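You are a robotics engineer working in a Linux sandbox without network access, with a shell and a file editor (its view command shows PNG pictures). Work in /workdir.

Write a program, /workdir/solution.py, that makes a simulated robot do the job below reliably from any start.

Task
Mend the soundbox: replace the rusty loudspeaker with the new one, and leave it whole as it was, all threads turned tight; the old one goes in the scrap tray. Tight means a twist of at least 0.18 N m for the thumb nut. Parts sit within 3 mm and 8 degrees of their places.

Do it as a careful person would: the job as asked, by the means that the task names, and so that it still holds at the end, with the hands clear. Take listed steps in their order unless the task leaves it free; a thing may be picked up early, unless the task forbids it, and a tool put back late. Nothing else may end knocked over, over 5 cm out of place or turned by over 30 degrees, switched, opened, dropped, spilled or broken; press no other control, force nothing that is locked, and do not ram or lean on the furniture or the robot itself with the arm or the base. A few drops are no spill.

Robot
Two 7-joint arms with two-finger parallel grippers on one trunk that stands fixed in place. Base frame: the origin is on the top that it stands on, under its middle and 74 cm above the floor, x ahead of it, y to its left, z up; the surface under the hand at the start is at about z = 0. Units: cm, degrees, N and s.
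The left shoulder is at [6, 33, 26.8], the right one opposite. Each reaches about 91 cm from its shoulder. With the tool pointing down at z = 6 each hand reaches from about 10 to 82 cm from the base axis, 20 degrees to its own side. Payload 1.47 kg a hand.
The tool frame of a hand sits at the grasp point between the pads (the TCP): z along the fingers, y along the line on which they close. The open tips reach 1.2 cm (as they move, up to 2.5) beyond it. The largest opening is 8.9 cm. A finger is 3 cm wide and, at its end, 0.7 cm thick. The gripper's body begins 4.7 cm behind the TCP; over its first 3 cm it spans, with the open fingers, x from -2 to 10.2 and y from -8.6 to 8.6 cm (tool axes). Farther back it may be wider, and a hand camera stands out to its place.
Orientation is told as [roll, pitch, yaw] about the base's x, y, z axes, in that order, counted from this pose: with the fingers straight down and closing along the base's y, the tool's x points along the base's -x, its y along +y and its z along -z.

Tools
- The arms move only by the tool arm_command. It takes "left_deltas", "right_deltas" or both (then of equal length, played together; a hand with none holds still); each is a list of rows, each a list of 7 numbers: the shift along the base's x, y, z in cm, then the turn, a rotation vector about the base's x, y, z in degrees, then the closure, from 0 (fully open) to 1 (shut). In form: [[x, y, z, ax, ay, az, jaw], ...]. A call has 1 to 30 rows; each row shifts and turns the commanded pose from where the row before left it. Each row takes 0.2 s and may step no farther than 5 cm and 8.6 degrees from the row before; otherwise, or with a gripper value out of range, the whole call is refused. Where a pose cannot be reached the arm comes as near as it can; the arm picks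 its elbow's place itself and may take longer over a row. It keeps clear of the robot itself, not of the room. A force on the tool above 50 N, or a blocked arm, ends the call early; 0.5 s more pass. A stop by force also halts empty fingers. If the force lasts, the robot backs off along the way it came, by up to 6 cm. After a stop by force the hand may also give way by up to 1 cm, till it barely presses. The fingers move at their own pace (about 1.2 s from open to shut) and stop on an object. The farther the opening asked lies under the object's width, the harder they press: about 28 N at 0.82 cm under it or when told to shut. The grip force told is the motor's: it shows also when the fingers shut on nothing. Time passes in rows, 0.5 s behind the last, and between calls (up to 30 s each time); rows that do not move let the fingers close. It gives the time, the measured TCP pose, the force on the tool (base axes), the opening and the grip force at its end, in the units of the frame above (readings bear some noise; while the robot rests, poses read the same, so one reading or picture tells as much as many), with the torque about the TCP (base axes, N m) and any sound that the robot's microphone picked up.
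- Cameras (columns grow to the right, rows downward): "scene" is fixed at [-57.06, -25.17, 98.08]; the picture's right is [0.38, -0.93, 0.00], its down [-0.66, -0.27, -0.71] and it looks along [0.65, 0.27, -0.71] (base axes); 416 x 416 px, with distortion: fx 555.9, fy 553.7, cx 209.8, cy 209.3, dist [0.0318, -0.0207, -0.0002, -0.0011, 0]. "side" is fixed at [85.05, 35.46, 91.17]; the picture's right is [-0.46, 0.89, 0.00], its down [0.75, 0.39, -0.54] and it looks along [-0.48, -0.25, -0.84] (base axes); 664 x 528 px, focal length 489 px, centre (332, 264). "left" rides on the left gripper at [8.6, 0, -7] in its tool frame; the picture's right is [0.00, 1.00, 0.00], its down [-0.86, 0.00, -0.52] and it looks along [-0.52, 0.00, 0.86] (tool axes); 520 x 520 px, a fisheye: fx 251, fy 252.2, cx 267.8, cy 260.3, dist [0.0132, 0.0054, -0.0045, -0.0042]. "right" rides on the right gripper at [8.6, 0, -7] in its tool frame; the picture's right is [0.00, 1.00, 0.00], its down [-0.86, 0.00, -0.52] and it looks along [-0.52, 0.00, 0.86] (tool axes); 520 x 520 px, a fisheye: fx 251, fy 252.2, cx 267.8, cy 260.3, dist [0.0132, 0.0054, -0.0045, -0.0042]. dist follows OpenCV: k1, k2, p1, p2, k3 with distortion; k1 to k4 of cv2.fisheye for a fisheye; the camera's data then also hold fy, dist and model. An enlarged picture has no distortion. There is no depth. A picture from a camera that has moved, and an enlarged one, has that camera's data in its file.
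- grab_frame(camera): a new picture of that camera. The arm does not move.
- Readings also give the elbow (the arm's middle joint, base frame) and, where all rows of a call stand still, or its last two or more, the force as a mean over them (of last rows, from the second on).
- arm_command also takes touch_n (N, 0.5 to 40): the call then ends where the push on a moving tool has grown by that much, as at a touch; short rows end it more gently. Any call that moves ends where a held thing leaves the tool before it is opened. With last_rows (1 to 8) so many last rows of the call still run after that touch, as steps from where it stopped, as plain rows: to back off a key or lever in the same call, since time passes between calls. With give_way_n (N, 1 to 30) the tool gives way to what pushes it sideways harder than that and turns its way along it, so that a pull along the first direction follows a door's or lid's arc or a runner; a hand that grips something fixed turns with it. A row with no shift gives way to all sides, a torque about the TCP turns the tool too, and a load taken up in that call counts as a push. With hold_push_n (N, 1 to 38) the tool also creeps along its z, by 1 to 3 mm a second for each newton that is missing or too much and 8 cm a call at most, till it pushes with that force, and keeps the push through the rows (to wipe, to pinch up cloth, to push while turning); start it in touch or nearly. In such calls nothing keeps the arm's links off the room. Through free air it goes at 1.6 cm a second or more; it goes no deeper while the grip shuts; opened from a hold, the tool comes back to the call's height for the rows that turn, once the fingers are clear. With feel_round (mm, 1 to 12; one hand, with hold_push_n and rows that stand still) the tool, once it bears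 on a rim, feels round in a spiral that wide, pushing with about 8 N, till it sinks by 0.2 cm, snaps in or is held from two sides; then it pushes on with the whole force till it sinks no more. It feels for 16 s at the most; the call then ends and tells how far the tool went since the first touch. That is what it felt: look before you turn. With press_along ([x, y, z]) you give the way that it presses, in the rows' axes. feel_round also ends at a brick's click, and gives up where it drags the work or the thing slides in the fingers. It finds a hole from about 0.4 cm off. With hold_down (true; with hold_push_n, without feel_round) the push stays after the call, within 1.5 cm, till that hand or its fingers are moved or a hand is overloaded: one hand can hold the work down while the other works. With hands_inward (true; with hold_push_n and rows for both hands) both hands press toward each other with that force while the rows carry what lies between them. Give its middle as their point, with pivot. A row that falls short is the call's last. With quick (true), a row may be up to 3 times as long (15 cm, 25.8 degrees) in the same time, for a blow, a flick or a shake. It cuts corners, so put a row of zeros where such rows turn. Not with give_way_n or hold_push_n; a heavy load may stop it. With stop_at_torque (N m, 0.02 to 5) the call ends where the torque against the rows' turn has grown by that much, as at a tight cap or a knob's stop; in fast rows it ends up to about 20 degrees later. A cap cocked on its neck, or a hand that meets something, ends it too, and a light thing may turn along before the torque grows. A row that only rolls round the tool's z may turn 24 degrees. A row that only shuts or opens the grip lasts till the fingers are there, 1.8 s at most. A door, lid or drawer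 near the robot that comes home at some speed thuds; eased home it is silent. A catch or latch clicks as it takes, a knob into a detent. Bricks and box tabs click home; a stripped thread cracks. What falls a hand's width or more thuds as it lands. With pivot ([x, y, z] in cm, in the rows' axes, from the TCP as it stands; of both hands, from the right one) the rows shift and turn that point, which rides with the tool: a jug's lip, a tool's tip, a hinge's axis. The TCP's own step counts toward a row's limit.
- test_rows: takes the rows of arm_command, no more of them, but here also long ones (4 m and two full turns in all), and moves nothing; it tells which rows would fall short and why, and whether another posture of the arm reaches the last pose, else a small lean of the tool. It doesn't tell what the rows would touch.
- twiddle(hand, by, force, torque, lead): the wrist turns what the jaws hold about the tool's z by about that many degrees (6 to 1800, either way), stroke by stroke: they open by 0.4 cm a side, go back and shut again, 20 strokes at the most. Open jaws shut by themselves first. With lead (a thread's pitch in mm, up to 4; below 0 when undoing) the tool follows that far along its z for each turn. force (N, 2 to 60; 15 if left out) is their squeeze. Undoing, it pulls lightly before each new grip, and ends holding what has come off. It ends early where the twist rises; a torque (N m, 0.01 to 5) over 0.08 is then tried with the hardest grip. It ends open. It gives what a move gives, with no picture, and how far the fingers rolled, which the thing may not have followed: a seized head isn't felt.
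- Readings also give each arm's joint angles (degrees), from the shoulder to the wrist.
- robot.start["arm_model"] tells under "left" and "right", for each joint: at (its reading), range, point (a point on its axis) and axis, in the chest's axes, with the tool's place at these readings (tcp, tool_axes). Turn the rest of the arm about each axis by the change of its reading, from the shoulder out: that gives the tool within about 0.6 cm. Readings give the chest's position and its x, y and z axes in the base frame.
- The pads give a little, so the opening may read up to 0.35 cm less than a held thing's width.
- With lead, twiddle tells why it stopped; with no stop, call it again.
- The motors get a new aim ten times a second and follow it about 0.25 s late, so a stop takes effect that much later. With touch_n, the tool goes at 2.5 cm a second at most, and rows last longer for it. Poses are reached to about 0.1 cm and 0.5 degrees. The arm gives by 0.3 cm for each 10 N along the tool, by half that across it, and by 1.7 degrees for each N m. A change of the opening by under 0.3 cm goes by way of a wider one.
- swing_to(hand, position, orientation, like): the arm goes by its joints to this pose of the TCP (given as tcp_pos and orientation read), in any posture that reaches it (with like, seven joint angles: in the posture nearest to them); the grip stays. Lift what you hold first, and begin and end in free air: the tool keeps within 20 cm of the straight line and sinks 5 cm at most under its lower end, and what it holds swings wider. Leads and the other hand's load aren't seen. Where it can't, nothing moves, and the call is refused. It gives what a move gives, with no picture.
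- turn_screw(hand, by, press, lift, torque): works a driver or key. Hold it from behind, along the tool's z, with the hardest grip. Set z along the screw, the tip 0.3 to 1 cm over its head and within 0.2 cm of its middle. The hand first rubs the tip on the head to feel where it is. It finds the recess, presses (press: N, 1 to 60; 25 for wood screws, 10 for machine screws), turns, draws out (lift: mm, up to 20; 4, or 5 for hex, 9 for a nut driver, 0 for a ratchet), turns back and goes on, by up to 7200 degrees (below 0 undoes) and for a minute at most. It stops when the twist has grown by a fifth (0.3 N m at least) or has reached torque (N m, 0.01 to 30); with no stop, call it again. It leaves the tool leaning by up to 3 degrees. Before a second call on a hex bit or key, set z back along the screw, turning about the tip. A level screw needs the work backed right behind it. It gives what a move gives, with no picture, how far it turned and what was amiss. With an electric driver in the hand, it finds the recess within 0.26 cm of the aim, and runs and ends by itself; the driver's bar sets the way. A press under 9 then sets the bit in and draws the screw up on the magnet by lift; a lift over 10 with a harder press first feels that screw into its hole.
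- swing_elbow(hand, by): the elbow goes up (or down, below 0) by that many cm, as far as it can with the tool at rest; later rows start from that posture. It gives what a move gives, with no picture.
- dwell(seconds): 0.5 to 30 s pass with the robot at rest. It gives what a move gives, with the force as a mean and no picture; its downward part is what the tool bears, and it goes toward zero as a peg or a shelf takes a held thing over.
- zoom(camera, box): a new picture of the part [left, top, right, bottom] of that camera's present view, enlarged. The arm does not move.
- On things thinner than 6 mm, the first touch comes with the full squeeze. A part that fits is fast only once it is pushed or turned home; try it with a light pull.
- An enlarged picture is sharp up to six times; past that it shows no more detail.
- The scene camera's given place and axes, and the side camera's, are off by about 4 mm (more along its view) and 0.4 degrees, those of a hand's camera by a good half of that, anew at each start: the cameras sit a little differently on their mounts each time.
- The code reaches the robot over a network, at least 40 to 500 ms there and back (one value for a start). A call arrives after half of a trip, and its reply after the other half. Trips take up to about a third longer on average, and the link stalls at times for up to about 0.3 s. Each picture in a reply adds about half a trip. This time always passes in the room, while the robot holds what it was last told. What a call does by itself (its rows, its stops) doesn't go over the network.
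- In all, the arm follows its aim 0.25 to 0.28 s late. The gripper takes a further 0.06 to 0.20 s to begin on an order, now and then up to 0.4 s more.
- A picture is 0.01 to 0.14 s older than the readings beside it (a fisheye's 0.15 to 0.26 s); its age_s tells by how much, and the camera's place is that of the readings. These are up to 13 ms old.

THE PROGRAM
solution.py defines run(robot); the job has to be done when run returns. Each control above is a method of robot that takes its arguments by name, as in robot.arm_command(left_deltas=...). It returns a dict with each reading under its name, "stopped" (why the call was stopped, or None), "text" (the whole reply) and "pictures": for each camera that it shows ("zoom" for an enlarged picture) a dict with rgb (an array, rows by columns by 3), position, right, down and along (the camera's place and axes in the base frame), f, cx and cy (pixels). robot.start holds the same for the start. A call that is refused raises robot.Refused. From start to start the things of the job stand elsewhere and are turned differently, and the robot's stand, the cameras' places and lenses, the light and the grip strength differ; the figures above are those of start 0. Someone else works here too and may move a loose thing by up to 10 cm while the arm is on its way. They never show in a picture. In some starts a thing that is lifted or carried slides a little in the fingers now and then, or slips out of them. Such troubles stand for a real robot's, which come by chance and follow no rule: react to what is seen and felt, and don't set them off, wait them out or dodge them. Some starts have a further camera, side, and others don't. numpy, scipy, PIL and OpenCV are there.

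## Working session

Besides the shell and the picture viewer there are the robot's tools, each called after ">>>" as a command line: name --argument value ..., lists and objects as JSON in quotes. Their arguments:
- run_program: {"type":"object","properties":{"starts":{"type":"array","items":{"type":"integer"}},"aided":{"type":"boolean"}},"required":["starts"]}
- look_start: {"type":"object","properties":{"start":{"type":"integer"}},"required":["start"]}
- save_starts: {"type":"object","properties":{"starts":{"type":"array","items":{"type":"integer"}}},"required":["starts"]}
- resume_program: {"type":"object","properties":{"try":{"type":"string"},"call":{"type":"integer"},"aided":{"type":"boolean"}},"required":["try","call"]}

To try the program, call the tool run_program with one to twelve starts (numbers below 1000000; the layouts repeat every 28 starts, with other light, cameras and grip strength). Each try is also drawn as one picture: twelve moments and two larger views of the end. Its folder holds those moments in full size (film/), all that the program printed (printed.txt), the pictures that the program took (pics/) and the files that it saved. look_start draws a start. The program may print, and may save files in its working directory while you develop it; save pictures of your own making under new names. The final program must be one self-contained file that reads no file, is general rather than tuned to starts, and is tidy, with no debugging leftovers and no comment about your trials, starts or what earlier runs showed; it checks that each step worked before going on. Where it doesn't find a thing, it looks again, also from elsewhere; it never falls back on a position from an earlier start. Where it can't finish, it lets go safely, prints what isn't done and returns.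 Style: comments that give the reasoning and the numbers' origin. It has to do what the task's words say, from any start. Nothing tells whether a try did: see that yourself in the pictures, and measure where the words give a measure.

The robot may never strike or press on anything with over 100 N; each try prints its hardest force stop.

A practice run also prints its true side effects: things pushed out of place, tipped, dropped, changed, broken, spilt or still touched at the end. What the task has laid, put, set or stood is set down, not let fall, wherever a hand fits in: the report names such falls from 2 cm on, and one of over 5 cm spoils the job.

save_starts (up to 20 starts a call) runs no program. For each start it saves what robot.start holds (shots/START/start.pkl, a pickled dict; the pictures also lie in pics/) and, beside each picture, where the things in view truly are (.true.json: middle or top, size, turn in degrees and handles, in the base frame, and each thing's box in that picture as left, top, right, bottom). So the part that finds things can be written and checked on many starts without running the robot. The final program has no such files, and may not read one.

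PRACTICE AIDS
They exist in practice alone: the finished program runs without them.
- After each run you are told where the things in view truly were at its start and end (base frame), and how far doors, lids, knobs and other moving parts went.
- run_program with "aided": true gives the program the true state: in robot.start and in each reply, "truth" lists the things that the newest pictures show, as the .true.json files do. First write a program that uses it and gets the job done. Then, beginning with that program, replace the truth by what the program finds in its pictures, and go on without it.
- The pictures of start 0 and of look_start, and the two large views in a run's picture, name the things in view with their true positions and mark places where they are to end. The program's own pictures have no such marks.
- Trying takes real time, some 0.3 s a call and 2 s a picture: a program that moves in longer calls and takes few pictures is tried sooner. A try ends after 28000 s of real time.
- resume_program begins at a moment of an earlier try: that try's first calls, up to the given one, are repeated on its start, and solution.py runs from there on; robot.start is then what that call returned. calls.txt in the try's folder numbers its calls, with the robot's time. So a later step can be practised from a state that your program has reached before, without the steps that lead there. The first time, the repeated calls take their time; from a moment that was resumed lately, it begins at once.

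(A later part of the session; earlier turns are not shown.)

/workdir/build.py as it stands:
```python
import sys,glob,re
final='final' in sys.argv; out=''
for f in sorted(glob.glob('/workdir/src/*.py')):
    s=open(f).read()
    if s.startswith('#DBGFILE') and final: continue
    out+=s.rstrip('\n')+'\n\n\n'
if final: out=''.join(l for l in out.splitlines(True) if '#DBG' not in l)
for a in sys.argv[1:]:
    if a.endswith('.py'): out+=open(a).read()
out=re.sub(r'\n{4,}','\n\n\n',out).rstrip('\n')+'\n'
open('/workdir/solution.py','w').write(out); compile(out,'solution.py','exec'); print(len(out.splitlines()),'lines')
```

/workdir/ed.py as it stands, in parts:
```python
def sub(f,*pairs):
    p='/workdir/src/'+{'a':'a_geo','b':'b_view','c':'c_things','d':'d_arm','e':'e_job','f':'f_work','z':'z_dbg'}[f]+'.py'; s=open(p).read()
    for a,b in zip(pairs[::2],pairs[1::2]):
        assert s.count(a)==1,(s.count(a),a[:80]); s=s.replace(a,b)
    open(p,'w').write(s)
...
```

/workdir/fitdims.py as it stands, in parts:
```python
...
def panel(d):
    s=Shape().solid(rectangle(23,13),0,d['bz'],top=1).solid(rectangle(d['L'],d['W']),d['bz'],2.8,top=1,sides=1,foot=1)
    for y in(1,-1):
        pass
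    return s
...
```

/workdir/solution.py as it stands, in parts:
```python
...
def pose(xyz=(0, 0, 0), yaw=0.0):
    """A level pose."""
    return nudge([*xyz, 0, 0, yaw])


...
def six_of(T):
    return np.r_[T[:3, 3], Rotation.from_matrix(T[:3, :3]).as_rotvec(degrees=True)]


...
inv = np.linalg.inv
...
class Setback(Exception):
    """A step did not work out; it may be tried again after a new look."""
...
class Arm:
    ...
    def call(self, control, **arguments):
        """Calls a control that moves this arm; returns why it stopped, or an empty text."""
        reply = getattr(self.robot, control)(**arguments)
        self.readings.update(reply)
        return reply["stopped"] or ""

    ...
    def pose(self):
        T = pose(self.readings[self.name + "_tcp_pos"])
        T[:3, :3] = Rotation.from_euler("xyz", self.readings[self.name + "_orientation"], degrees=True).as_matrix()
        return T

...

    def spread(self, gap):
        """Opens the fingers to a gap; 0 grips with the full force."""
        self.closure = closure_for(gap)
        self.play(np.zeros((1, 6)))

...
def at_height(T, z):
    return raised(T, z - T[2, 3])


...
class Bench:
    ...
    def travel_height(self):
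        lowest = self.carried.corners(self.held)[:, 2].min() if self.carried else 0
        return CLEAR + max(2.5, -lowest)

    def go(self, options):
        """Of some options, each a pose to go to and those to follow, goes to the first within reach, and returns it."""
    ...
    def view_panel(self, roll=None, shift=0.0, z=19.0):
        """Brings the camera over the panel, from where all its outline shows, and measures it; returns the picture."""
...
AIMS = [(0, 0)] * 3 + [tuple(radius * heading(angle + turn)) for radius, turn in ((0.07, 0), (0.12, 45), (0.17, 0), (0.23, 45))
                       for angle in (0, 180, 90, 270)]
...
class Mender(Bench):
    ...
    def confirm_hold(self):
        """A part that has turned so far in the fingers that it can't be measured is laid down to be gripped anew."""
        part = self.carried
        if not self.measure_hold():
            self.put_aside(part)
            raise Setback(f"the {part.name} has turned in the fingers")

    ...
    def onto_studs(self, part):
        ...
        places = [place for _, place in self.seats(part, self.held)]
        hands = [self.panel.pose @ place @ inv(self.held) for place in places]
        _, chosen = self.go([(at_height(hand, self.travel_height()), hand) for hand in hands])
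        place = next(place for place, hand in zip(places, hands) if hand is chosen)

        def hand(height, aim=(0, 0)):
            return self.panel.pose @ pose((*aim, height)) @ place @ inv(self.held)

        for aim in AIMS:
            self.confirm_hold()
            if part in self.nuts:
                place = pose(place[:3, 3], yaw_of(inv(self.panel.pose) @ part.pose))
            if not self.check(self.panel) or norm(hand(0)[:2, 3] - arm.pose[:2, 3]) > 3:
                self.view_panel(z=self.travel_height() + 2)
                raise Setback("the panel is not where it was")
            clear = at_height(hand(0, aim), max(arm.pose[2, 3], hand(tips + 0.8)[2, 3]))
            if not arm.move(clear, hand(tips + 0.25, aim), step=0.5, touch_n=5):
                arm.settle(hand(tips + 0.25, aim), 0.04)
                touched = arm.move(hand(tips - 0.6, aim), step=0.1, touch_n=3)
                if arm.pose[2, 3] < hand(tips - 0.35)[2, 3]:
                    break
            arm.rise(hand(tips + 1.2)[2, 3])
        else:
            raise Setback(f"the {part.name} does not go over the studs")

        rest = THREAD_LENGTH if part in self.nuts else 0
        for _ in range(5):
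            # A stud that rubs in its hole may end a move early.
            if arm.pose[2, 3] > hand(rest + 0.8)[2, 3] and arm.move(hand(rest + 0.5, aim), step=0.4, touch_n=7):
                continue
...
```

```bash
cd /workdir && cat src/c_things.py src/z_dbg.py; cat run_feel.py; cat summ.py; cat ed.py
```

```text
# ---------------------------------------------------------------------------------------------------------------------
# The things of the job. Their sizes were measured in enlarged pictures and between the fingers.
# ---------------------------------------------------------------------------------------------------------------------

STUD_X = 5.9  # the two studs stand this far from the panel's middle
STUD_TOP = 9.0
NUT_MIDDLE = (0, 0, 1.0)  # of the nut's rim, which stands on a hub 0.5 high
HOLE = 0.6  # square holes, on studs of 0.4: 1 mm of play each way

# How far a first guess may be off (x, y, z, then turns about them), for a thing that lies flat and for one that may not.
FLAT = (1, 1, 0.4, 0.4, 0.4, 6)
LEVEL = (0.3, 0.3, 0, 0, 0, 1)
LOOSE = (1, 1, 0.8, 8, 6, 6)


class Thing(Shape):
    """A shape with its colours, the way to hold it, and its pose as last seen."""

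    def __init__(self, name, size, seat=0.0, width=0.0, grip=0.0, plate=0.0, symmetry=180):
        super().__init__()
        self.name = name
        self.size = np.array(size)
        self.seat = seat  # the height of its underside when it is built in
        self.width = width  # between the pads
        self.grip = grip  # the height of the TCP over its underside
        self.plate = plate  # the height over its underside at which the studs enter it
        self.symmetry = symmetry
        self.spots = []
        self.pose = None

    def paint(self, colours, z, *places):
        """Notes the colours to be seen at some places, and at their mirror images in both axes."""
        mirrored = {(x * i, y * j) for x, y in places for i in (1, -1) for j in (1, -1)}
        self.spots.append((colours, z, np.array(sorted(mirrored), float)))
        return self

    def holes(self, z):
        for x in (STUD_X, -STUD_X):
            self.mark(rectangle(HOLE, HOLE, x), z, weight=3)
        return self

    def corners(self, T, margin=0.0):
        outline = rectangle(*(self.size[:2] + 2 * margin))
        return apply(T, np.r_[np.c_[outline, np.zeros(4)], np.c_[outline, np.full(4, self.size[2])]])


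def make_panel():
    panel = Thing("panel", (23, 13, 2.8))
    panel.solid(rectangle(23, 13), 0, 0.4, top=0.4).solid(rectangle(21, 11), 0.4, 2.8, sides=1, foot=1, shades=(REDDER, LIGHTER, DARKER))
    for x in (STUD_X, -STUD_X):
        panel.solid(oval(0.6, x=x, corners=6), 2.8, STUD_TOP, top=0)
    panel.paint("brown", 2.8, (9.3, 4.3), (5, 4.5), (0, 4.5), (9.3, 0)).paint("brown black rust brass", 2.8, (4, 1))
    return panel.paint("table", 0, (14, 0), (13.5, 6), (8, 9), (0, 9))


def make_speaker(name, colour):
    speaker = Thing(name, (13.4, 5, 3.1), seat=2.8, width=3.6, grip=4.3)
    speaker.solid(rectangle(13.4, 5), 0, 0.3).holes(0.3).mark(oval(9, 4.4), 0.63, 0.3, DARKER)
    speaker.solid(oval(3.6), 1.9, 2.8, top=0).solid(oval(3.22), 2.8, 3.1)
    speaker.paint(colour, 0.9, (5.5, 1.3), (4, 1.9)).paint(colour, 3.7, (0.6, 0.6))
    return speaker.paint("black", 1.5, (3, 0.9)).paint("table tan red brown", 0.5, (8.5, 0), (5.5, 4.2))


def make_strap():
    strap = Thing("clamp strap", (13.4, 1.8, 1.1), seat=5.9, width=1.78, grip=2.8)
    strap.solid(rectangle(13.4, 1.8), 0, 0.3).holes(0.3).solid(rectangle(3.83, 1.78), 0.3, 1.1, foot=1)
    strap.paint("red", 1.1, (1.3, 0.3)).paint("steel glare", 0.3, (3.3, 0.3), (4.8, 0.3))
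    return strap.paint("table brown black tan", 0, (0, 2.6), (4, 2))


def make_cover():
    cover = Thing("rear cover", (14.6, 5.9, 5.85), seat=2.8, width=1.62, grip=7.25, plate=4.2)
    cover.solid(rectangle(14.6, 5.9), 0, 4.48, sides=1, foot=1).holes(4.48)
    cover.solid(rectangle(3.6, 1.62), 4.48, 5.85, top=0)
    for x in (2.5, 3, 3.5, 4):
        cover.mark(rectangle(0.13, 4.4, x), 4.48, 0.3, LIGHTER).mark(rectangle(0.13, 4.4, -x), 4.48, 0.3, LIGHTER)
    cover.paint("black", 4.48, (6.3, 2), (1, 2)).paint("black", 0, (6.3, 2), (0, 2))
    return cover.paint("table brown tan red", 2.2, (10.5, 0), (5, 6.2))


def make_nut():
    nut = Thing("thumb nut", (2.6, 2.6, 1.5), seat=7.3, width=2.6, grip=2.75, symmetry=30)
    # Its chamfer makes a second edge 0.5 mm inside the outline, but only at the outline does the colour change.
    nut.solid(oval(2.62, corners=12), 0.5, 1.44, sides=1, foot=1, shades=(YELLOWER, ANY, YELLOWER)).mark(oval(0.58, corners=12), 1.5, 0.3)
    nut.solid(oval(1.6, corners=12), 0, 0.5, top=0, sides=0.5, foot=0.5)
    return nut.paint("brass glare", 1.5, (0.55, 0.55)).paint("table brown black tan red", 0.7, (2.8, 0), (2, 2), (0, 2.8))


def make_tray():
    tray = Thing("scrap tray", (20, 13, 3))
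    # Its round corners tell where the ends are when the speaker in the hand hides the rest of them.
    rim = np.concatenate([oval(1.8, corners=12)[3 * k:3 * k + 3] + corner for k, corner in enumerate(np.roll(rectangle(18.26, 11.26), -1, 0))])
    tray.edges = Shape().solid(rim, 0, 3, shades=(REDDER, ANY, ANY)).edges
    tray.solid(rectangle(19, 12), 0, 0.4, top=0)
    for side in (1, -1):
        tray.solid(rectangle(19.4, 0.3, y=6.15 * side), 0, 2.8, top=0).solid(rectangle(0.3, 12.4, 9.65 * side), 0, 2.8, top=0)
    tray.paint("red", 2.5, (4, 5.3), (0, 5.3)).paint("red", 2.5, (8.8, 5.3), (8.8, 0))
    return tray.paint("table", 1.5, (12, 0), (12, 5)).paint("table", 1.5, (7, 8.5), (0, 8.5))


def search(view, thing, near, radius, height=0.0, count=4):
    """The level poses within radius of a point at which the picture best shows a thing's colours, with their scores."""
    cell = 0.5 if thing.size[1] < 10 else 1.0
    border = int(16 / cell)
    axis = np.arange(-int(radius / cell) - border, int(radius / cell) + border + 1) * cell
    x, y = np.meshgrid(near[0] + axis, near[1] + axis, indexing="ij")
    layers = []
    for colours, z, places in thing.spots:
        points = np.c_[x.ravel(), y.ravel(), np.full(x.size, z + height)]
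        # What is out of sight speaks neither for nor against.
        layer = np.where(view.sees(points), view.shows(colours, points), 0.35).astype(np.float32)
        layers.append((cv2.GaussianBlur(layer.reshape(x.shape), (0, 0), 0.35 / cell), places))
    yaws, inner = np.arange(0, thing.symmetry, 7.5 if thing.symmetry > 30 else 30), len(axis) - 2 * border
    scores = np.ones((len(yaws), inner, inner), np.float32)
    for score, yaw in zip(scores, yaws):
        for layer, places in layers:
            shifts = np.round(places @ pose(yaw=yaw)[:2, :2].T / cell).astype(int) + border
            score *= 0.15 + 0.85 * sum(layer[i:i + inner, j:j + inner] for i, j in shifts) / len(shifts)
    found = []
    for _ in range(count):
        k, i, j = np.unravel_index(scores.argmax(), scores.shape)
        score = float(scores[k, i, j]) ** (1 / len(layers))
        found.append((score, pose((x[i + border, j + border], y[i + border, j + border], height), yaws[k])))
        around = int(3 / cell)
        scores[:, max(i - around, 0):i + around + 1, max(j - around, 0):j + around + 1] = 0
    return [(score, T) for score, T in found if score > 0.55]


def colour_score(view, thing, T, screens=()):
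    """How well the picture shows a thing's colours at a pose, as far as they are in sight; on the scale of search."""
    shares = []
    for colours, z, places in thing.spots:
        points = apply(T, np.c_[places, np.full(len(places), z)])
        shown = view.shows(colours, points)[view.sees(points, screens)]
        shares.append(0.15 + 0.85 * (shown.sum() + 0.3) / (len(shown) + 0.5))
    return float(np.prod(shares) ** (1 / len(shares)))


def at_known_height(view, thing, T, z, screens=()):
    """One picture tells distance worst of all; this slides a fit along the line of sight to a level pose at a height."""
    ray = view.eye - apply(T, [0, 0, thing.size[2] / 2])
    level = pose(T[:3, 3] + ray * (z - T[2, 3]) / ray[2], yaw_of(T))
    return fit([view], thing, level, LEVEL, screens, (3, 2))[0]


def best_fit(view, thing, guesses, freedom, screens=()):
    """Fits a thing from several guesses; returns the best pose and the share of its edges that the picture shows."""

    def merit(result):
        # Where the picture leaves it open, as when a thing's ends are out of sight, the first guess holds.
        return result[1] - 0.05 * norm(result[0][:3, 3] - guesses[0][:3, 3])

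    reach = float(np.clip(0.6 * view.scale(guesses[0][:3, 3]), 5, 16))
    rough = [fit([view], thing, T, freedom, screens, (reach, reach * 0.7, reach * 0.4, 3), 7) for T in guesses]
    return max((fit([view], thing, T, freedom, screens, (4, 3, 2)) for T, _ in sorted(rough, key=merit)[-2:]), key=merit)


def leanings(view, thing, T):
    """A level pose, and the same one propped up at a side or an end, in the same place in the picture."""
    poses, middle = [], T[:3, 3] + [0, 0, 1.2]
    for roll, pitch in product((0, 11, -11, 22, -22), (0, 10, -10)):
        leaning = T @ nudge([0, 0, 0, roll, pitch, 0])
        rise = T[2, 3] - thing.corners(leaning)[:, 2].min()
        ray = view.eye - middle
        leaning[:3, 3] += ray / ray[2] * (rise - 0.6) + [0, 0, 0.6]
        poses.append(leaning)
    if thing.symmetry < 180:
        # A nut can also lean steeply, or stand on its rim.
        poses += [T @ pose((0, 0, 0.3), yaw) @ pitched(pitch, NUT_MIDDLE) @ pose(yaw=spin)
                  for yaw in range(0, 360, 30) for pitch, spin in ((35, 0), (35, 15), (60, 0), (90, 0))]
    return poses

#DBGFILE
import json
LOG = []
def log(*a):
    with open("log.txt", "a") as f:
        f.write(" ".join(map(str, a)) + "\n")
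def r2(x): return "[" + " ".join(f"{v:.2f}" for v in x) + "]"
def log_call(arm, control, arguments, reply):
    n = arm.name
    extra = {k: v for k, v in arguments.items() if k in ("touch_n", "by", "torque", "feel_round")}
    known = ("stops so far", "stopped", "time", "left", "right", "chest", "head")
    more = [x[:160] for x in reply["text"].split("\n") if not x.startswith(known)]
    log(f"{reply['time']:.0f}", n[0], control[:3], len(arguments.get(n + "_deltas", [])), extra or "", r2(reply[n + "_tcp_pos"]), reply[n + "_orientation"], "F", reply[n + "_wrist_force"],
        "gap", reply[n + "_finger_gap"], "e", round(float(np.cross(heading(arm.polar(arm.pose @ WRIST)[0]), np.array(reply[n + "_elbow"][:2]) - arm.shoulder))), "j", round(reply[n + "_joint angles"][2]), round(reply[n + "_joint angles"][6]), (reply["stopped"] or "")[:110], more or "")
def log_test(arm, goals, reply):
    if "every row is in reach" not in reply["text"]:
        log("   cannot", arm.name, r2(goals[-1][:3, 3]), round(arm.polar(goals[-1])[2]), reply["text"][:200].replace("\n", " "))
COUNT = [0]
def log_fit(bench, view, thing, T, edges, colours=0, tag=""):
    COUNT[0] += 1
    log("   fit", COUNT[0], tag, thing.name, r2(T[:3, 3]), f"yaw {yaw_of(T):.1f} tilt {tilt_of(T):.1f} edges {edges:.2f} col {colours:.2f}")
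    im = np.ascontiguousarray(view.rgb[:, :, ::-1]).astype("u1")
    e = Edges(view, thing, T, bench.screens(thing, T))
    if len(e.points):
        e.match(2)
        for p, m, o in zip(e.pixels, e.matched, e.offset):
            cv2.circle(im, (int(p[0] * 8), int(p[1] * 8)), 6, (0, 255, 0) if m and abs(o) < 1.2 else (255, 0, 255), -1, cv2.LINE_AA, 3)
    cv2.putText(im, f"{COUNT[0]} {tag} {thing.name} {edges:.2f} {colours:.2f}", (5, 40), 0, .7, (0, 255, 255), 2)
    cv2.imwrite(f"fit{COUNT[0]:03d}.jpg", im)
    import pickle
    keep = {k: v for k, v in view.__dict__.items() if k not in ("rgb", "tints", "screens")}
    pickle.dump((keep, cv2.imencode(".png", view.rgb.astype("u1"))[1], thing.name, T, bench.arm.gap, bench.held, bench.panel.pose, [(p.name, q) for p, q in bench.built.items()], bench.carried and bench.carried.name), open(f"fit{COUNT[0]:03d}.pkl", "wb"))

# ---- practice only: tries feel_round for the nut
import random
def run(robot):
    m = Mender(robot); m.begin(); nut = m.nuts[0]; arm = m.arm
    random.seed(int(abs(robot.start["left_tcp_pos"][0]) * 1000))
    def retry(f):
        for attempt in range(4):
            try:
                if attempt: m.recover()
                f(); return True
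            except (Setback, robot.Refused) as e:
                log("SETBACK", e)
    def on(k):
        m.take(nut)
        place = m.seats(nut, m.held)[0][1]
        m.go([[at_height(m.panel.pose @ place @ inv(m.held), m.travel_height())]])
        m.measure_hold(); m.check(m.panel)
        place = pose(place[:3, 3], yaw_of(inv(m.panel.pose) @ nut.pose))
        aim = (0.12, 0.2, 0.15, 0.25, 0.1, 0.18)[k] * heading(random.uniform(0, 360)); tips = STUD_TOP - nut.seat
        hand = lambda h, a=aim: m.panel.pose @ pose((*a, h)) @ place @ inv(m.held)
        arm.move(at_height(hand(0), arm.pose[2, 3]), hand(tips + 0.25), step=0.5, touch_n=5)
        touched = arm.move(hand(tips - 0.6), step=0.1, touch_n=3)
        before, held, panel, t0 = six_of(inv(hand(tips, (0, 0))) @ arm.pose), m.held, m.panel.pose, m.readings["time"]
        if touched:
            reply = robot.arm_command(**{arm.name + "_deltas": [[0] * 6 + [1]] * 3}, hold_push_n=(4, 6, 3)[k % 3], feel_round=3)
            m.readings.update(reply)
            after = six_of(inv(hand(tips, (0, 0))) @ arm.pose)
            m.measure_hold(); m.check(m.panel)
            log("FEEL", r2(before[:3]), "->", r2(after), "t", round(m.readings["time"] - t0), "slid", r2((m.held - held)[:3, 3]), "panel", r2(six_of(inv(panel) @ m.panel.pose)[[0, 1, 5]]), reply[arm.name + "_wrist_force"])
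            log("TEXT", reply["stopped"], [x for x in reply["text"].split("\n") if not x.startswith(("stops so far", "stopped", "time", "left", "right", "chest", "head"))])
        m.lift()
    retry(lambda: m.put_aside(nut))
    for k in range(6):
        log("STEP"); retry(lambda: on(k))
        if k % 2: retry(lambda: m.put_aside(nut))
import sys,glob,re,numpy as np
for d in sorted(glob.glob(f'runs/{sys.argv[1]}_*'),key=lambda d:int(d.split('start')[1])):
    L=open(d+'/log.txt').read().split('\n'); step='';prev=None;slides=[];low=[];aims=[];jam=0;rolled=[];tot=0;fails=0;j3=0;j7=0;F=0
    for l in L:
        if l.startswith('STEP'): step=l[5:9]+l.split()[-1]; prev=None
        m=re.match(r'\s+held \[(.*)\]',l)
        if m:
            h=np.array(m[1].split(),float)
            if prev is not None and np.linalg.norm(h[:3]-prev[:3])>.12: slides.append(step+str((h-prev)[[0,2,3,4]].round(1).tolist()).replace(' ',''))
            prev=h
        m=re.match(r'\s+fit (\d+) (held)? ?(.*?) \[.*edges (\S+) col (\S+)',l)
        if m and step[:4]!='find':
            e,c=float(m[4]),float(m[5])
            if e<.62 or (not m[2] and c<.6): fails+=1
            if (.55<e<.7 or (e>.62 and not m[2] and c<.66)): low.append(f"{m[1]}{'H' if m[2] else ''}{m[3].split()[-1][:3]}:{e:.2f}/{c:.2f}")
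        if 'AIM' in l: aims.append(l.split()[2][0]+('x' if 'True' in l else ''))
        if 'too hard' in l: jam+=1
        m=re.search(r"'by': 1800.*rolled: (\S+)'",l)
        if m:
            tot+=float(m[1])
            if 'rose to' in l: rolled.append(int(tot)); tot=0
        m=re.search(r' F \[(.*?)\].* j (\S+) (\S+)',l)
        if m:
            F=max(F,np.linalg.norm(np.array(m[1].split(','),float))); j3=max(j3,abs(int(m[2])))
            if 'twi' not in l: j7=max(j7,abs(int(m[3])))
    print(d[5:],'miss',''.join(a[0] for a in aims if 'x' in a),'jam',jam,'rolled',rolled,'badfits',fails,'j3',j3,'j7',j7,f'F{F:.0f}','cannot',sum('cannot' in l for l in L),'slides',*slides,'low',*low[:7])
def sub(f,*pairs):
    p='/workdir/src/'+{'a':'a_geo','b':'b_view','c':'c_things','d':'d_arm','e':'e_job','f':'f_work','z':'z_dbg'}[f]+'.py'; s=open(p).read()
    for a,b in zip(pairs[::2],pairs[1::2]):
        assert s.count(a)==1,(s.count(a),a[:80]); s=s.replace(a,b)
    open(p,'w').write(s)
def between(f,a,b,new):
    p='/workdir/src/'+{'a':'a_geo','b':'b_view','c':'c_things','d':'d_arm','e':'e_job','f':'f_work','z':'z_dbg'}[f]+'.py'; s=open(p).read()
    assert s.count(a)==1,(s.count(a),a); i=s.index(a); j=s.index(b,i+1) if b else len(s); open(p,'w').write(s[:i]+new+s[j:])
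```

```bash
cd /workdir && grep -h -A1 FEEL runs/049_*/log.txt | cut -c1-420 | head -60; ls runs | tail -8
```

```text
FEEL [-0.20 0.03 0.04] -> [-0.07 -0.10 -1.28 -0.13 0.24 -0.03] t 4 slid [0.01 0.00 0.05] panel [0.02 0.05 0.24] [0.1, 0.7, -0.2]
TEXT stopped in row 3 (right hand): it sank and bears again, or is held from two sides; the commanded pose is now the measured one ['the right tool went since the first touch: [0.05, -0.2, -1.32]']
--
FEEL [0.15 0.22 0.08] -> [-0.07 -0.03 -1.23 0.23 0.17 0.03] t 6 slid [0.02 -0.00 -0.02] panel [-0.02 0.00 -0.01] [0.9, -0.5, 0.6]
TEXT stopped in row 3 (right hand): it sank and bears again, or is held from two sides; the commanded pose is now the measured one ['the right tool went since the first touch: [-0.32, -0.08, -1.29]']
--
FEEL [-0.09 0.16 0.06] -> [-0.08 -0.13 -1.26 0.29 -0.19 -0.05] t 6 slid [-0.00 -0.01 -0.01] panel [0.04 0.06 0.21] [0.6, -0.6, 0.8]
TEXT stopped in row 3 (right hand): it sank and bears again, or is held from two sides; the commanded pose is now the measured one ['the right tool went since the first touch: [-0.24, -0.23, -1.28]']
--
FEEL [-0.06 -0.10 -0.04] -> [-0.07 -0.10 -1.25 -0.06 -0.03 -0.08] t 7 slid [-0.01 0.00 0.01] panel [0.03 0.05 0.27] [0.7, 0.0, -0.2]
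TEXT stopped in row 3 (right hand): it sank and bears again, or is held from two sides; the commanded pose is now the measured one ['the right tool went since the first touch: [-0.01, 0.01, 0.0]']
--
FEEL [-0.10 0.10 0.05] -> [-0.07 -0.01 -1.21 0.13 -0.08 0.07] t 5 slid [0.02 -0.00 -0.01] panel [-0.01 -0.01 -0.11] [0.1, 0.6, 0.8]
TEXT stopped in row 3 (right hand): it sank and bears again, or is held from two sides; the commanded pose is now the measured one ['the right tool went since the first touch: [-0.03, -0.11, -1.27]']
--
FEEL [0.02 -0.12 -0.35] -> [0.04 -0.14 -1.25 0.04 0.15 -0.10] t 4 slid [-0.03 0.00 0.02] panel [-0.02 0.08 0.33] [-0.1, 0.6, 1.0]
TEXT stopped in row 3 (right hand): it sank and bears again, or is held from two sides; the commanded pose is now the measured one ['the right tool went since the first touch: [0.01, -0.09, -0.78]']
--
FEEL [0.04 0.37 0.03] -> [-0.03 0.04 -1.26 0.04 0.11 0.34] t 7 slid [-0.03 0.00 0.02] panel [-0.02 -0.06 -0.07] [-0.4, 0.4, 1.0]
TEXT stopped in row 3 (right hand): it sank and bears again, or is held from two sides; the commanded pose is now the measured one ['the right tool went since the first touch: [-0.34, -0.15, -1.29]']
--
FEEL [-0.04 0.10 0.02] -> [-0.06 -0.04 -1.29 -0.24 0.27 -0.09] t 4 slid [0.01 0.01 0.07] panel [0.04 0.01 0.17] [-0.3, -0.5, 0.2]
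TEXT stopped in row 3 (right hand): it sank and bears again, or is held from two sides; the commanded pose is now the measured one ['the right tool went since the first touch: [-0.12, -0.1, -1.29]']
--
FEEL [-0.05 -0.10 -0.05] -> [-0.06 -0.15 -1.32 0.09 -0.10 -2.39] t 7 slid [0.01 -0.00 0.08] panel [0.02 0.09 0.33] [0.6, 0.9, 0.8]
TEXT stopped in row 3 (right hand): it sank and bears again, or is held from two sides; the commanded pose is now the measured one ['the right tool went since the first touch: [-0.02, 0.02, -0.06]']
--
FEEL [0.01 -0.02 -0.06] -> [-0.05 -0.03 -1.24 0.16 -0.15 0.34] t 5 slid [0.04 -0.01 -0.04] panel [-0.02 0.01 -0.07] [0.1, -0.5, -0.1]
TEXT stopped in row 3 (right hand): it sank and bears again, or is held from two sides; the commanded pose is now the measured one ['the right tool went since the first touch: [0.0, -0.01, 0.0]']
--
FEEL [-0.17 -0.04 0.01] -> [0.25 -0.81 -1.24 0.44 -0.09 -0.11] t 17 slid [0.02 -0.01 0.01] panel [-0.21 0.51 2.92] [1.1, -4.8, 11.9]
TEXT None ['the right tool went since the first touch: [-0.44, -0.71, -0.04]']
--
FEEL [0.05 0.28 0.06] -> [-0.08 -0.03 -1.24 -0.00 0.01 -0.09] t 7 slid [0.08 -0.00 -0.06] panel [0.01 0.03 -0.06] [-0.4, 0.0, 0.1]
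TEXT stopped in row 3 (right hand): it sank and bears again, or is held from two sides; the commanded pose is now the measured one ['the right tool went since the first touch: [-0.3, -0.18, -1.3]']
--
FEEL [0.23 -0.09 0.02] -> [0.06 -0.05 -1.17 0.09 -0.33 -0.39] t 19 slid [0.08 0.01 -0.19] panel [0.03 0.01 -0.05] [-1.6, -0.5, 2.9]
TEXT None ['the right tool went since the first touch: [-0.07, 0.1, -1.23]']
--
FEEL [-0.01 0.02 -0.36] -> [0.00 -0.06 -1.29 0.11 0.01 -0.05] t 5 slid [-0.04 -0.00 0.06] panel [-0.03 0.04 0.35] [0.3, 0.7, 1.3]
TEXT stopped in row 3 (right hand): it sank and bears again, or is held from two sides; the commanded pose is now the measured one ['the right tool went since the first touch: [0.0, 0.0, 0.0]']
--
FEEL [0.03 -0.00 -0.34] -> [0.05 -0.19 -1.26 -0.07 0.20 -0.06] t 6 slid [-0.02 -0.00 0.02] panel [-0.06 0.14 0.72] [-2.4, 0.5, 1.9]
TEXT stopped in row 3 (right hand): it sank and bears again, or is held from two sides; the commanded pose is now the measured one ['the right tool went since the first touch: [-0.12, -0.01, 0.0]']
--
FEEL [-0.01 -0.15 0.03] -> [-0.02 -0.01 -1.28 -0.01 0.45 0.09] t 5 slid [-0.01 -0.00 0.01] panel [-0.02 0.00 0.12] [0.4, 0.4, 0.0]
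TEXT stopped in row 3 (right hand): it sank and bears again, or is held from two sides; the commanded pose is now the measured one ['the right tool went since the first touch: [0.18, -0.09, -1.28]']
--
FEEL [0.10 0.11 0.05] -> [-0.04 0.00 -1.23 -0.13 0.91 0.02] t 4 slid [0.03 -0.00 -0.03] panel [-0.00 0.00 0.14] [0.6, 1.3, 0.5]
TEXT stopped in row 3 (right hand): it sank and bears again, or is held from two sides; the commanded pose is now the measured one ['the right tool went since the first touch: [-0.09, 0.08, -1.28]']
--
FEEL [0.09 -0.06 0.07] -> [-0.07 0.03 -1.24 0.19 0.25 -0.03] t 5 slid [-0.00 -0.00 0.00] panel [-0.01 -0.01 -0.03] [-0.9, 0.2, 0.5]
TEXT stopped in row 3 (right hand): it sank and bears again, or is held from two sides; the commanded pose is now the measured one ['the right tool went since the first touch: [0.08, 0.06, -1.23]']
--
FEEL [0.25 0.07 0.05] -> [-0.11 -0.01 -1.25 -0.15 0.04 0.02] t 7 slid [-0.00 0.00 0.01] panel [-0.00 0.01 0.18] [1.5, -0.1, -0.3]
TEXT stopped in row 3 (right hand): it sank and bears again, or is held from two sides; the commanded pose is now the measured one ['the right tool went since the first touch: [-0.14, 0.27, -1.3]']
--
FEEL [0.01 0.02 -0.58] -> [-0.03 -0.01 -1.26 0.50 0.10 -0.22] t 5 slid [0.00 -0.01 0.03] panel [-0.03 -0.00 0.07] [-2.0, 1.9, -0.1]
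TEXT stopped in row 3 (right hand): it sank and bears again, or is held from two sides; the commanded pose is now the measured one ['the right tool went since the first touch: [-0.04, 0.02, -0.02]']
--
048_start157
048_start158
048_start159
048_start161
048_start162
048_start163
049_start152
049_start160
```

```bash
cd /workdir && grep -h -E "AIM|SEAT " runs/048_*/log.txt | awk '{print $1,$2,$3}' | sort | uniq -c | sort -rn | head; grep -c "AIM thumb" runs/048_*/log.txt runs/046_*/log.txt; grep -h -E "AIM thumb" runs/048_start152/log.txt | head -30
```

```text
     57 AIM thumb nut
     27 SEAT thumb nut
     14 AIM rear cover
     13 SEAT new loudspeaker
     13 AIM new loudspeaker
     13 AIM clamp strap
     12 SEAT rear cover
     12 SEAT clamp strap
runs/048_start151/log.txt:4
runs/048_start152/log.txt:21
runs/048_start153/log.txt:5
runs/048_start154/log.txt:6
runs/048_start155/log.txt:2
runs/048_start156/log.txt:4
runs/048_start157/log.txt:2
runs/048_start158/log.txt:3
runs/048_start159/log.txt:2
runs/048_start161/log.txt:3
runs/048_start162/log.txt:3
runs/048_start163/log.txt:2
runs/046_start140/log.txt:2
runs/046_start141/log.txt:2
runs/046_start142/log.txt:4
runs/046_start143/log.txt:7
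runs/046_start144/log.txt:4
runs/046_start145/log.txt:4
runs/046_start146/log.txt:6
runs/046_start147/log.txt:4
runs/046_start148/log.txt:2
runs/046_start149/log.txt:2
runs/046_start150/log.txt:9
runs/046_start160/log.txt:21
   AIM thumb nut [0.00 0.00] off [-0.10 0.00 -0.54 -0.08 -0.25 0.07] False
   AIM thumb nut [0.00 0.00] off [-0.07 0.01 0.03 0.01 -0.00 0.18] True
   AIM thumb nut [0.00 0.00] off [0.00 0.04 -0.11 0.12 -0.39 -0.04] True
   AIM thumb nut [0.00 0.00] off [-0.12 0.06 0.01 0.17 -0.06 0.40] True
   AIM thumb nut [0.07 0.00] off [-0.11 -0.07 0.05 0.23 0.31 -0.06] True
   AIM thumb nut [-0.07 0.00] off [0.01 0.11 0.03 -0.12 0.15 -0.13] True
   AIM thumb nut [0.00 0.07] off [0.02 -0.01 -0.01 -0.07 0.01 -0.13] True
   AIM thumb nut [-0.00 -0.07] off [0.00 -0.03 0.06 0.16 -0.22 -0.06] True
   AIM thumb nut [0.08 0.08] off [0.02 -0.08 -0.05 -0.23 0.14 0.22] True
   AIM thumb nut [-0.08 -0.08] off [0.12 0.13 0.09 -0.12 0.37 -0.02] True
   AIM thumb nut [-0.08 0.08] off [-0.00 -0.07 -0.05 0.20 0.16 -0.09] True
   AIM thumb nut [0.08 -0.08] off [-0.07 0.00 -0.00 0.21 0.04 -0.09] True
   AIM thumb nut [0.17 0.00] off [-0.19 0.10 0.07 -0.43 -0.20 -0.11] True
   AIM thumb nut [-0.17 0.00] off [0.11 0.02 0.08 0.15 0.09 0.03] True
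   AIM thumb nut [0.00 0.17] off [0.07 -0.13 0.11 -0.28 0.34 -0.06] True
   AIM thumb nut [-0.00 -0.17] off [0.03 0.25 0.10 -0.10 0.04 -0.13] True
   AIM thumb nut [0.16 0.16] off [-0.20 -0.20 0.09 0.19 0.35 -0.08] True
   AIM thumb nut [-0.16 -0.16] off [0.13 0.19 0.09 0.16 0.01 -0.03] True
   AIM thumb nut [-0.16 0.16] off [0.10 -0.07 0.09 0.15 -0.18 -0.05] True
   AIM thumb nut [0.16 -0.16] off [-0.17 0.23 0.10 0.05 0.19 -0.06] True
   AIM thumb nut [0.00 0.00] off [-0.08 -0.00 -0.58 -0.08 -0.07 -0.05] False
```

```bash
cd /workdir && cat > /tmp/e1.py <<'EOF'
import sys; sys.path.insert(0,'/workdir')
from ed import *
sub('f', '''        for aim in AIMS:
            self.confirm_hold()
''', '''        for misses, aim in enumerate(AIMS):
            self.confirm_hold()
''',
'''                self.view_panel(z=self.travel_height() + 2)
                raise Setback("the panel is not where it was")
''', '''                # Either the panel has been moved, or from here the part in the hand hides too much of it.
                self.view_panel(z=self.travel_height() + 2)
                self.go([(at_height(hand(0), self.travel_height()), hand(0))])
''',
'''                if arm.pose[2, 3] < hand(tips - 0.35)[2, 3]:
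                    break
''', '''                if misses and part in self.nuts and arm.pose[2, 3] > hand(tips - 0.35)[2, 3]:
                    # A nut's bore has less play than the joints have, so from the second miss on it is felt for.
                    arm.feel_round()
                    aim = (inv(self.panel.pose) @ arm.pose @ self.held - place)[:2, 3]
                    log("   FELT", r2(aim), r2(six_of(inv(hand(tips)) @ arm.pose)))  #DBG
                if arm.pose[2, 3] < hand(tips - 0.35)[2, 3]:
                    break
''')
sub('d', '''    def spread(self, gap):
''', '''    def feel_round(self):
        """Presses lightly, and feels for a hole within 3 mm. The hand's height tells afterwards whether it sank."""
        self.call("arm_command", **{self.name + "_deltas": [[0] * 6 + [self.closure]] * 3}, hold_push_n=4, feel_round=3)

    def spread(self, gap):
''')
EOF
python3 /tmp/e1.py && python3 build.py && python3 -c "import ast;ast.parse(open('solution.py').read())"; cp -r src keep/src_050
```

```text
1626 lines
```

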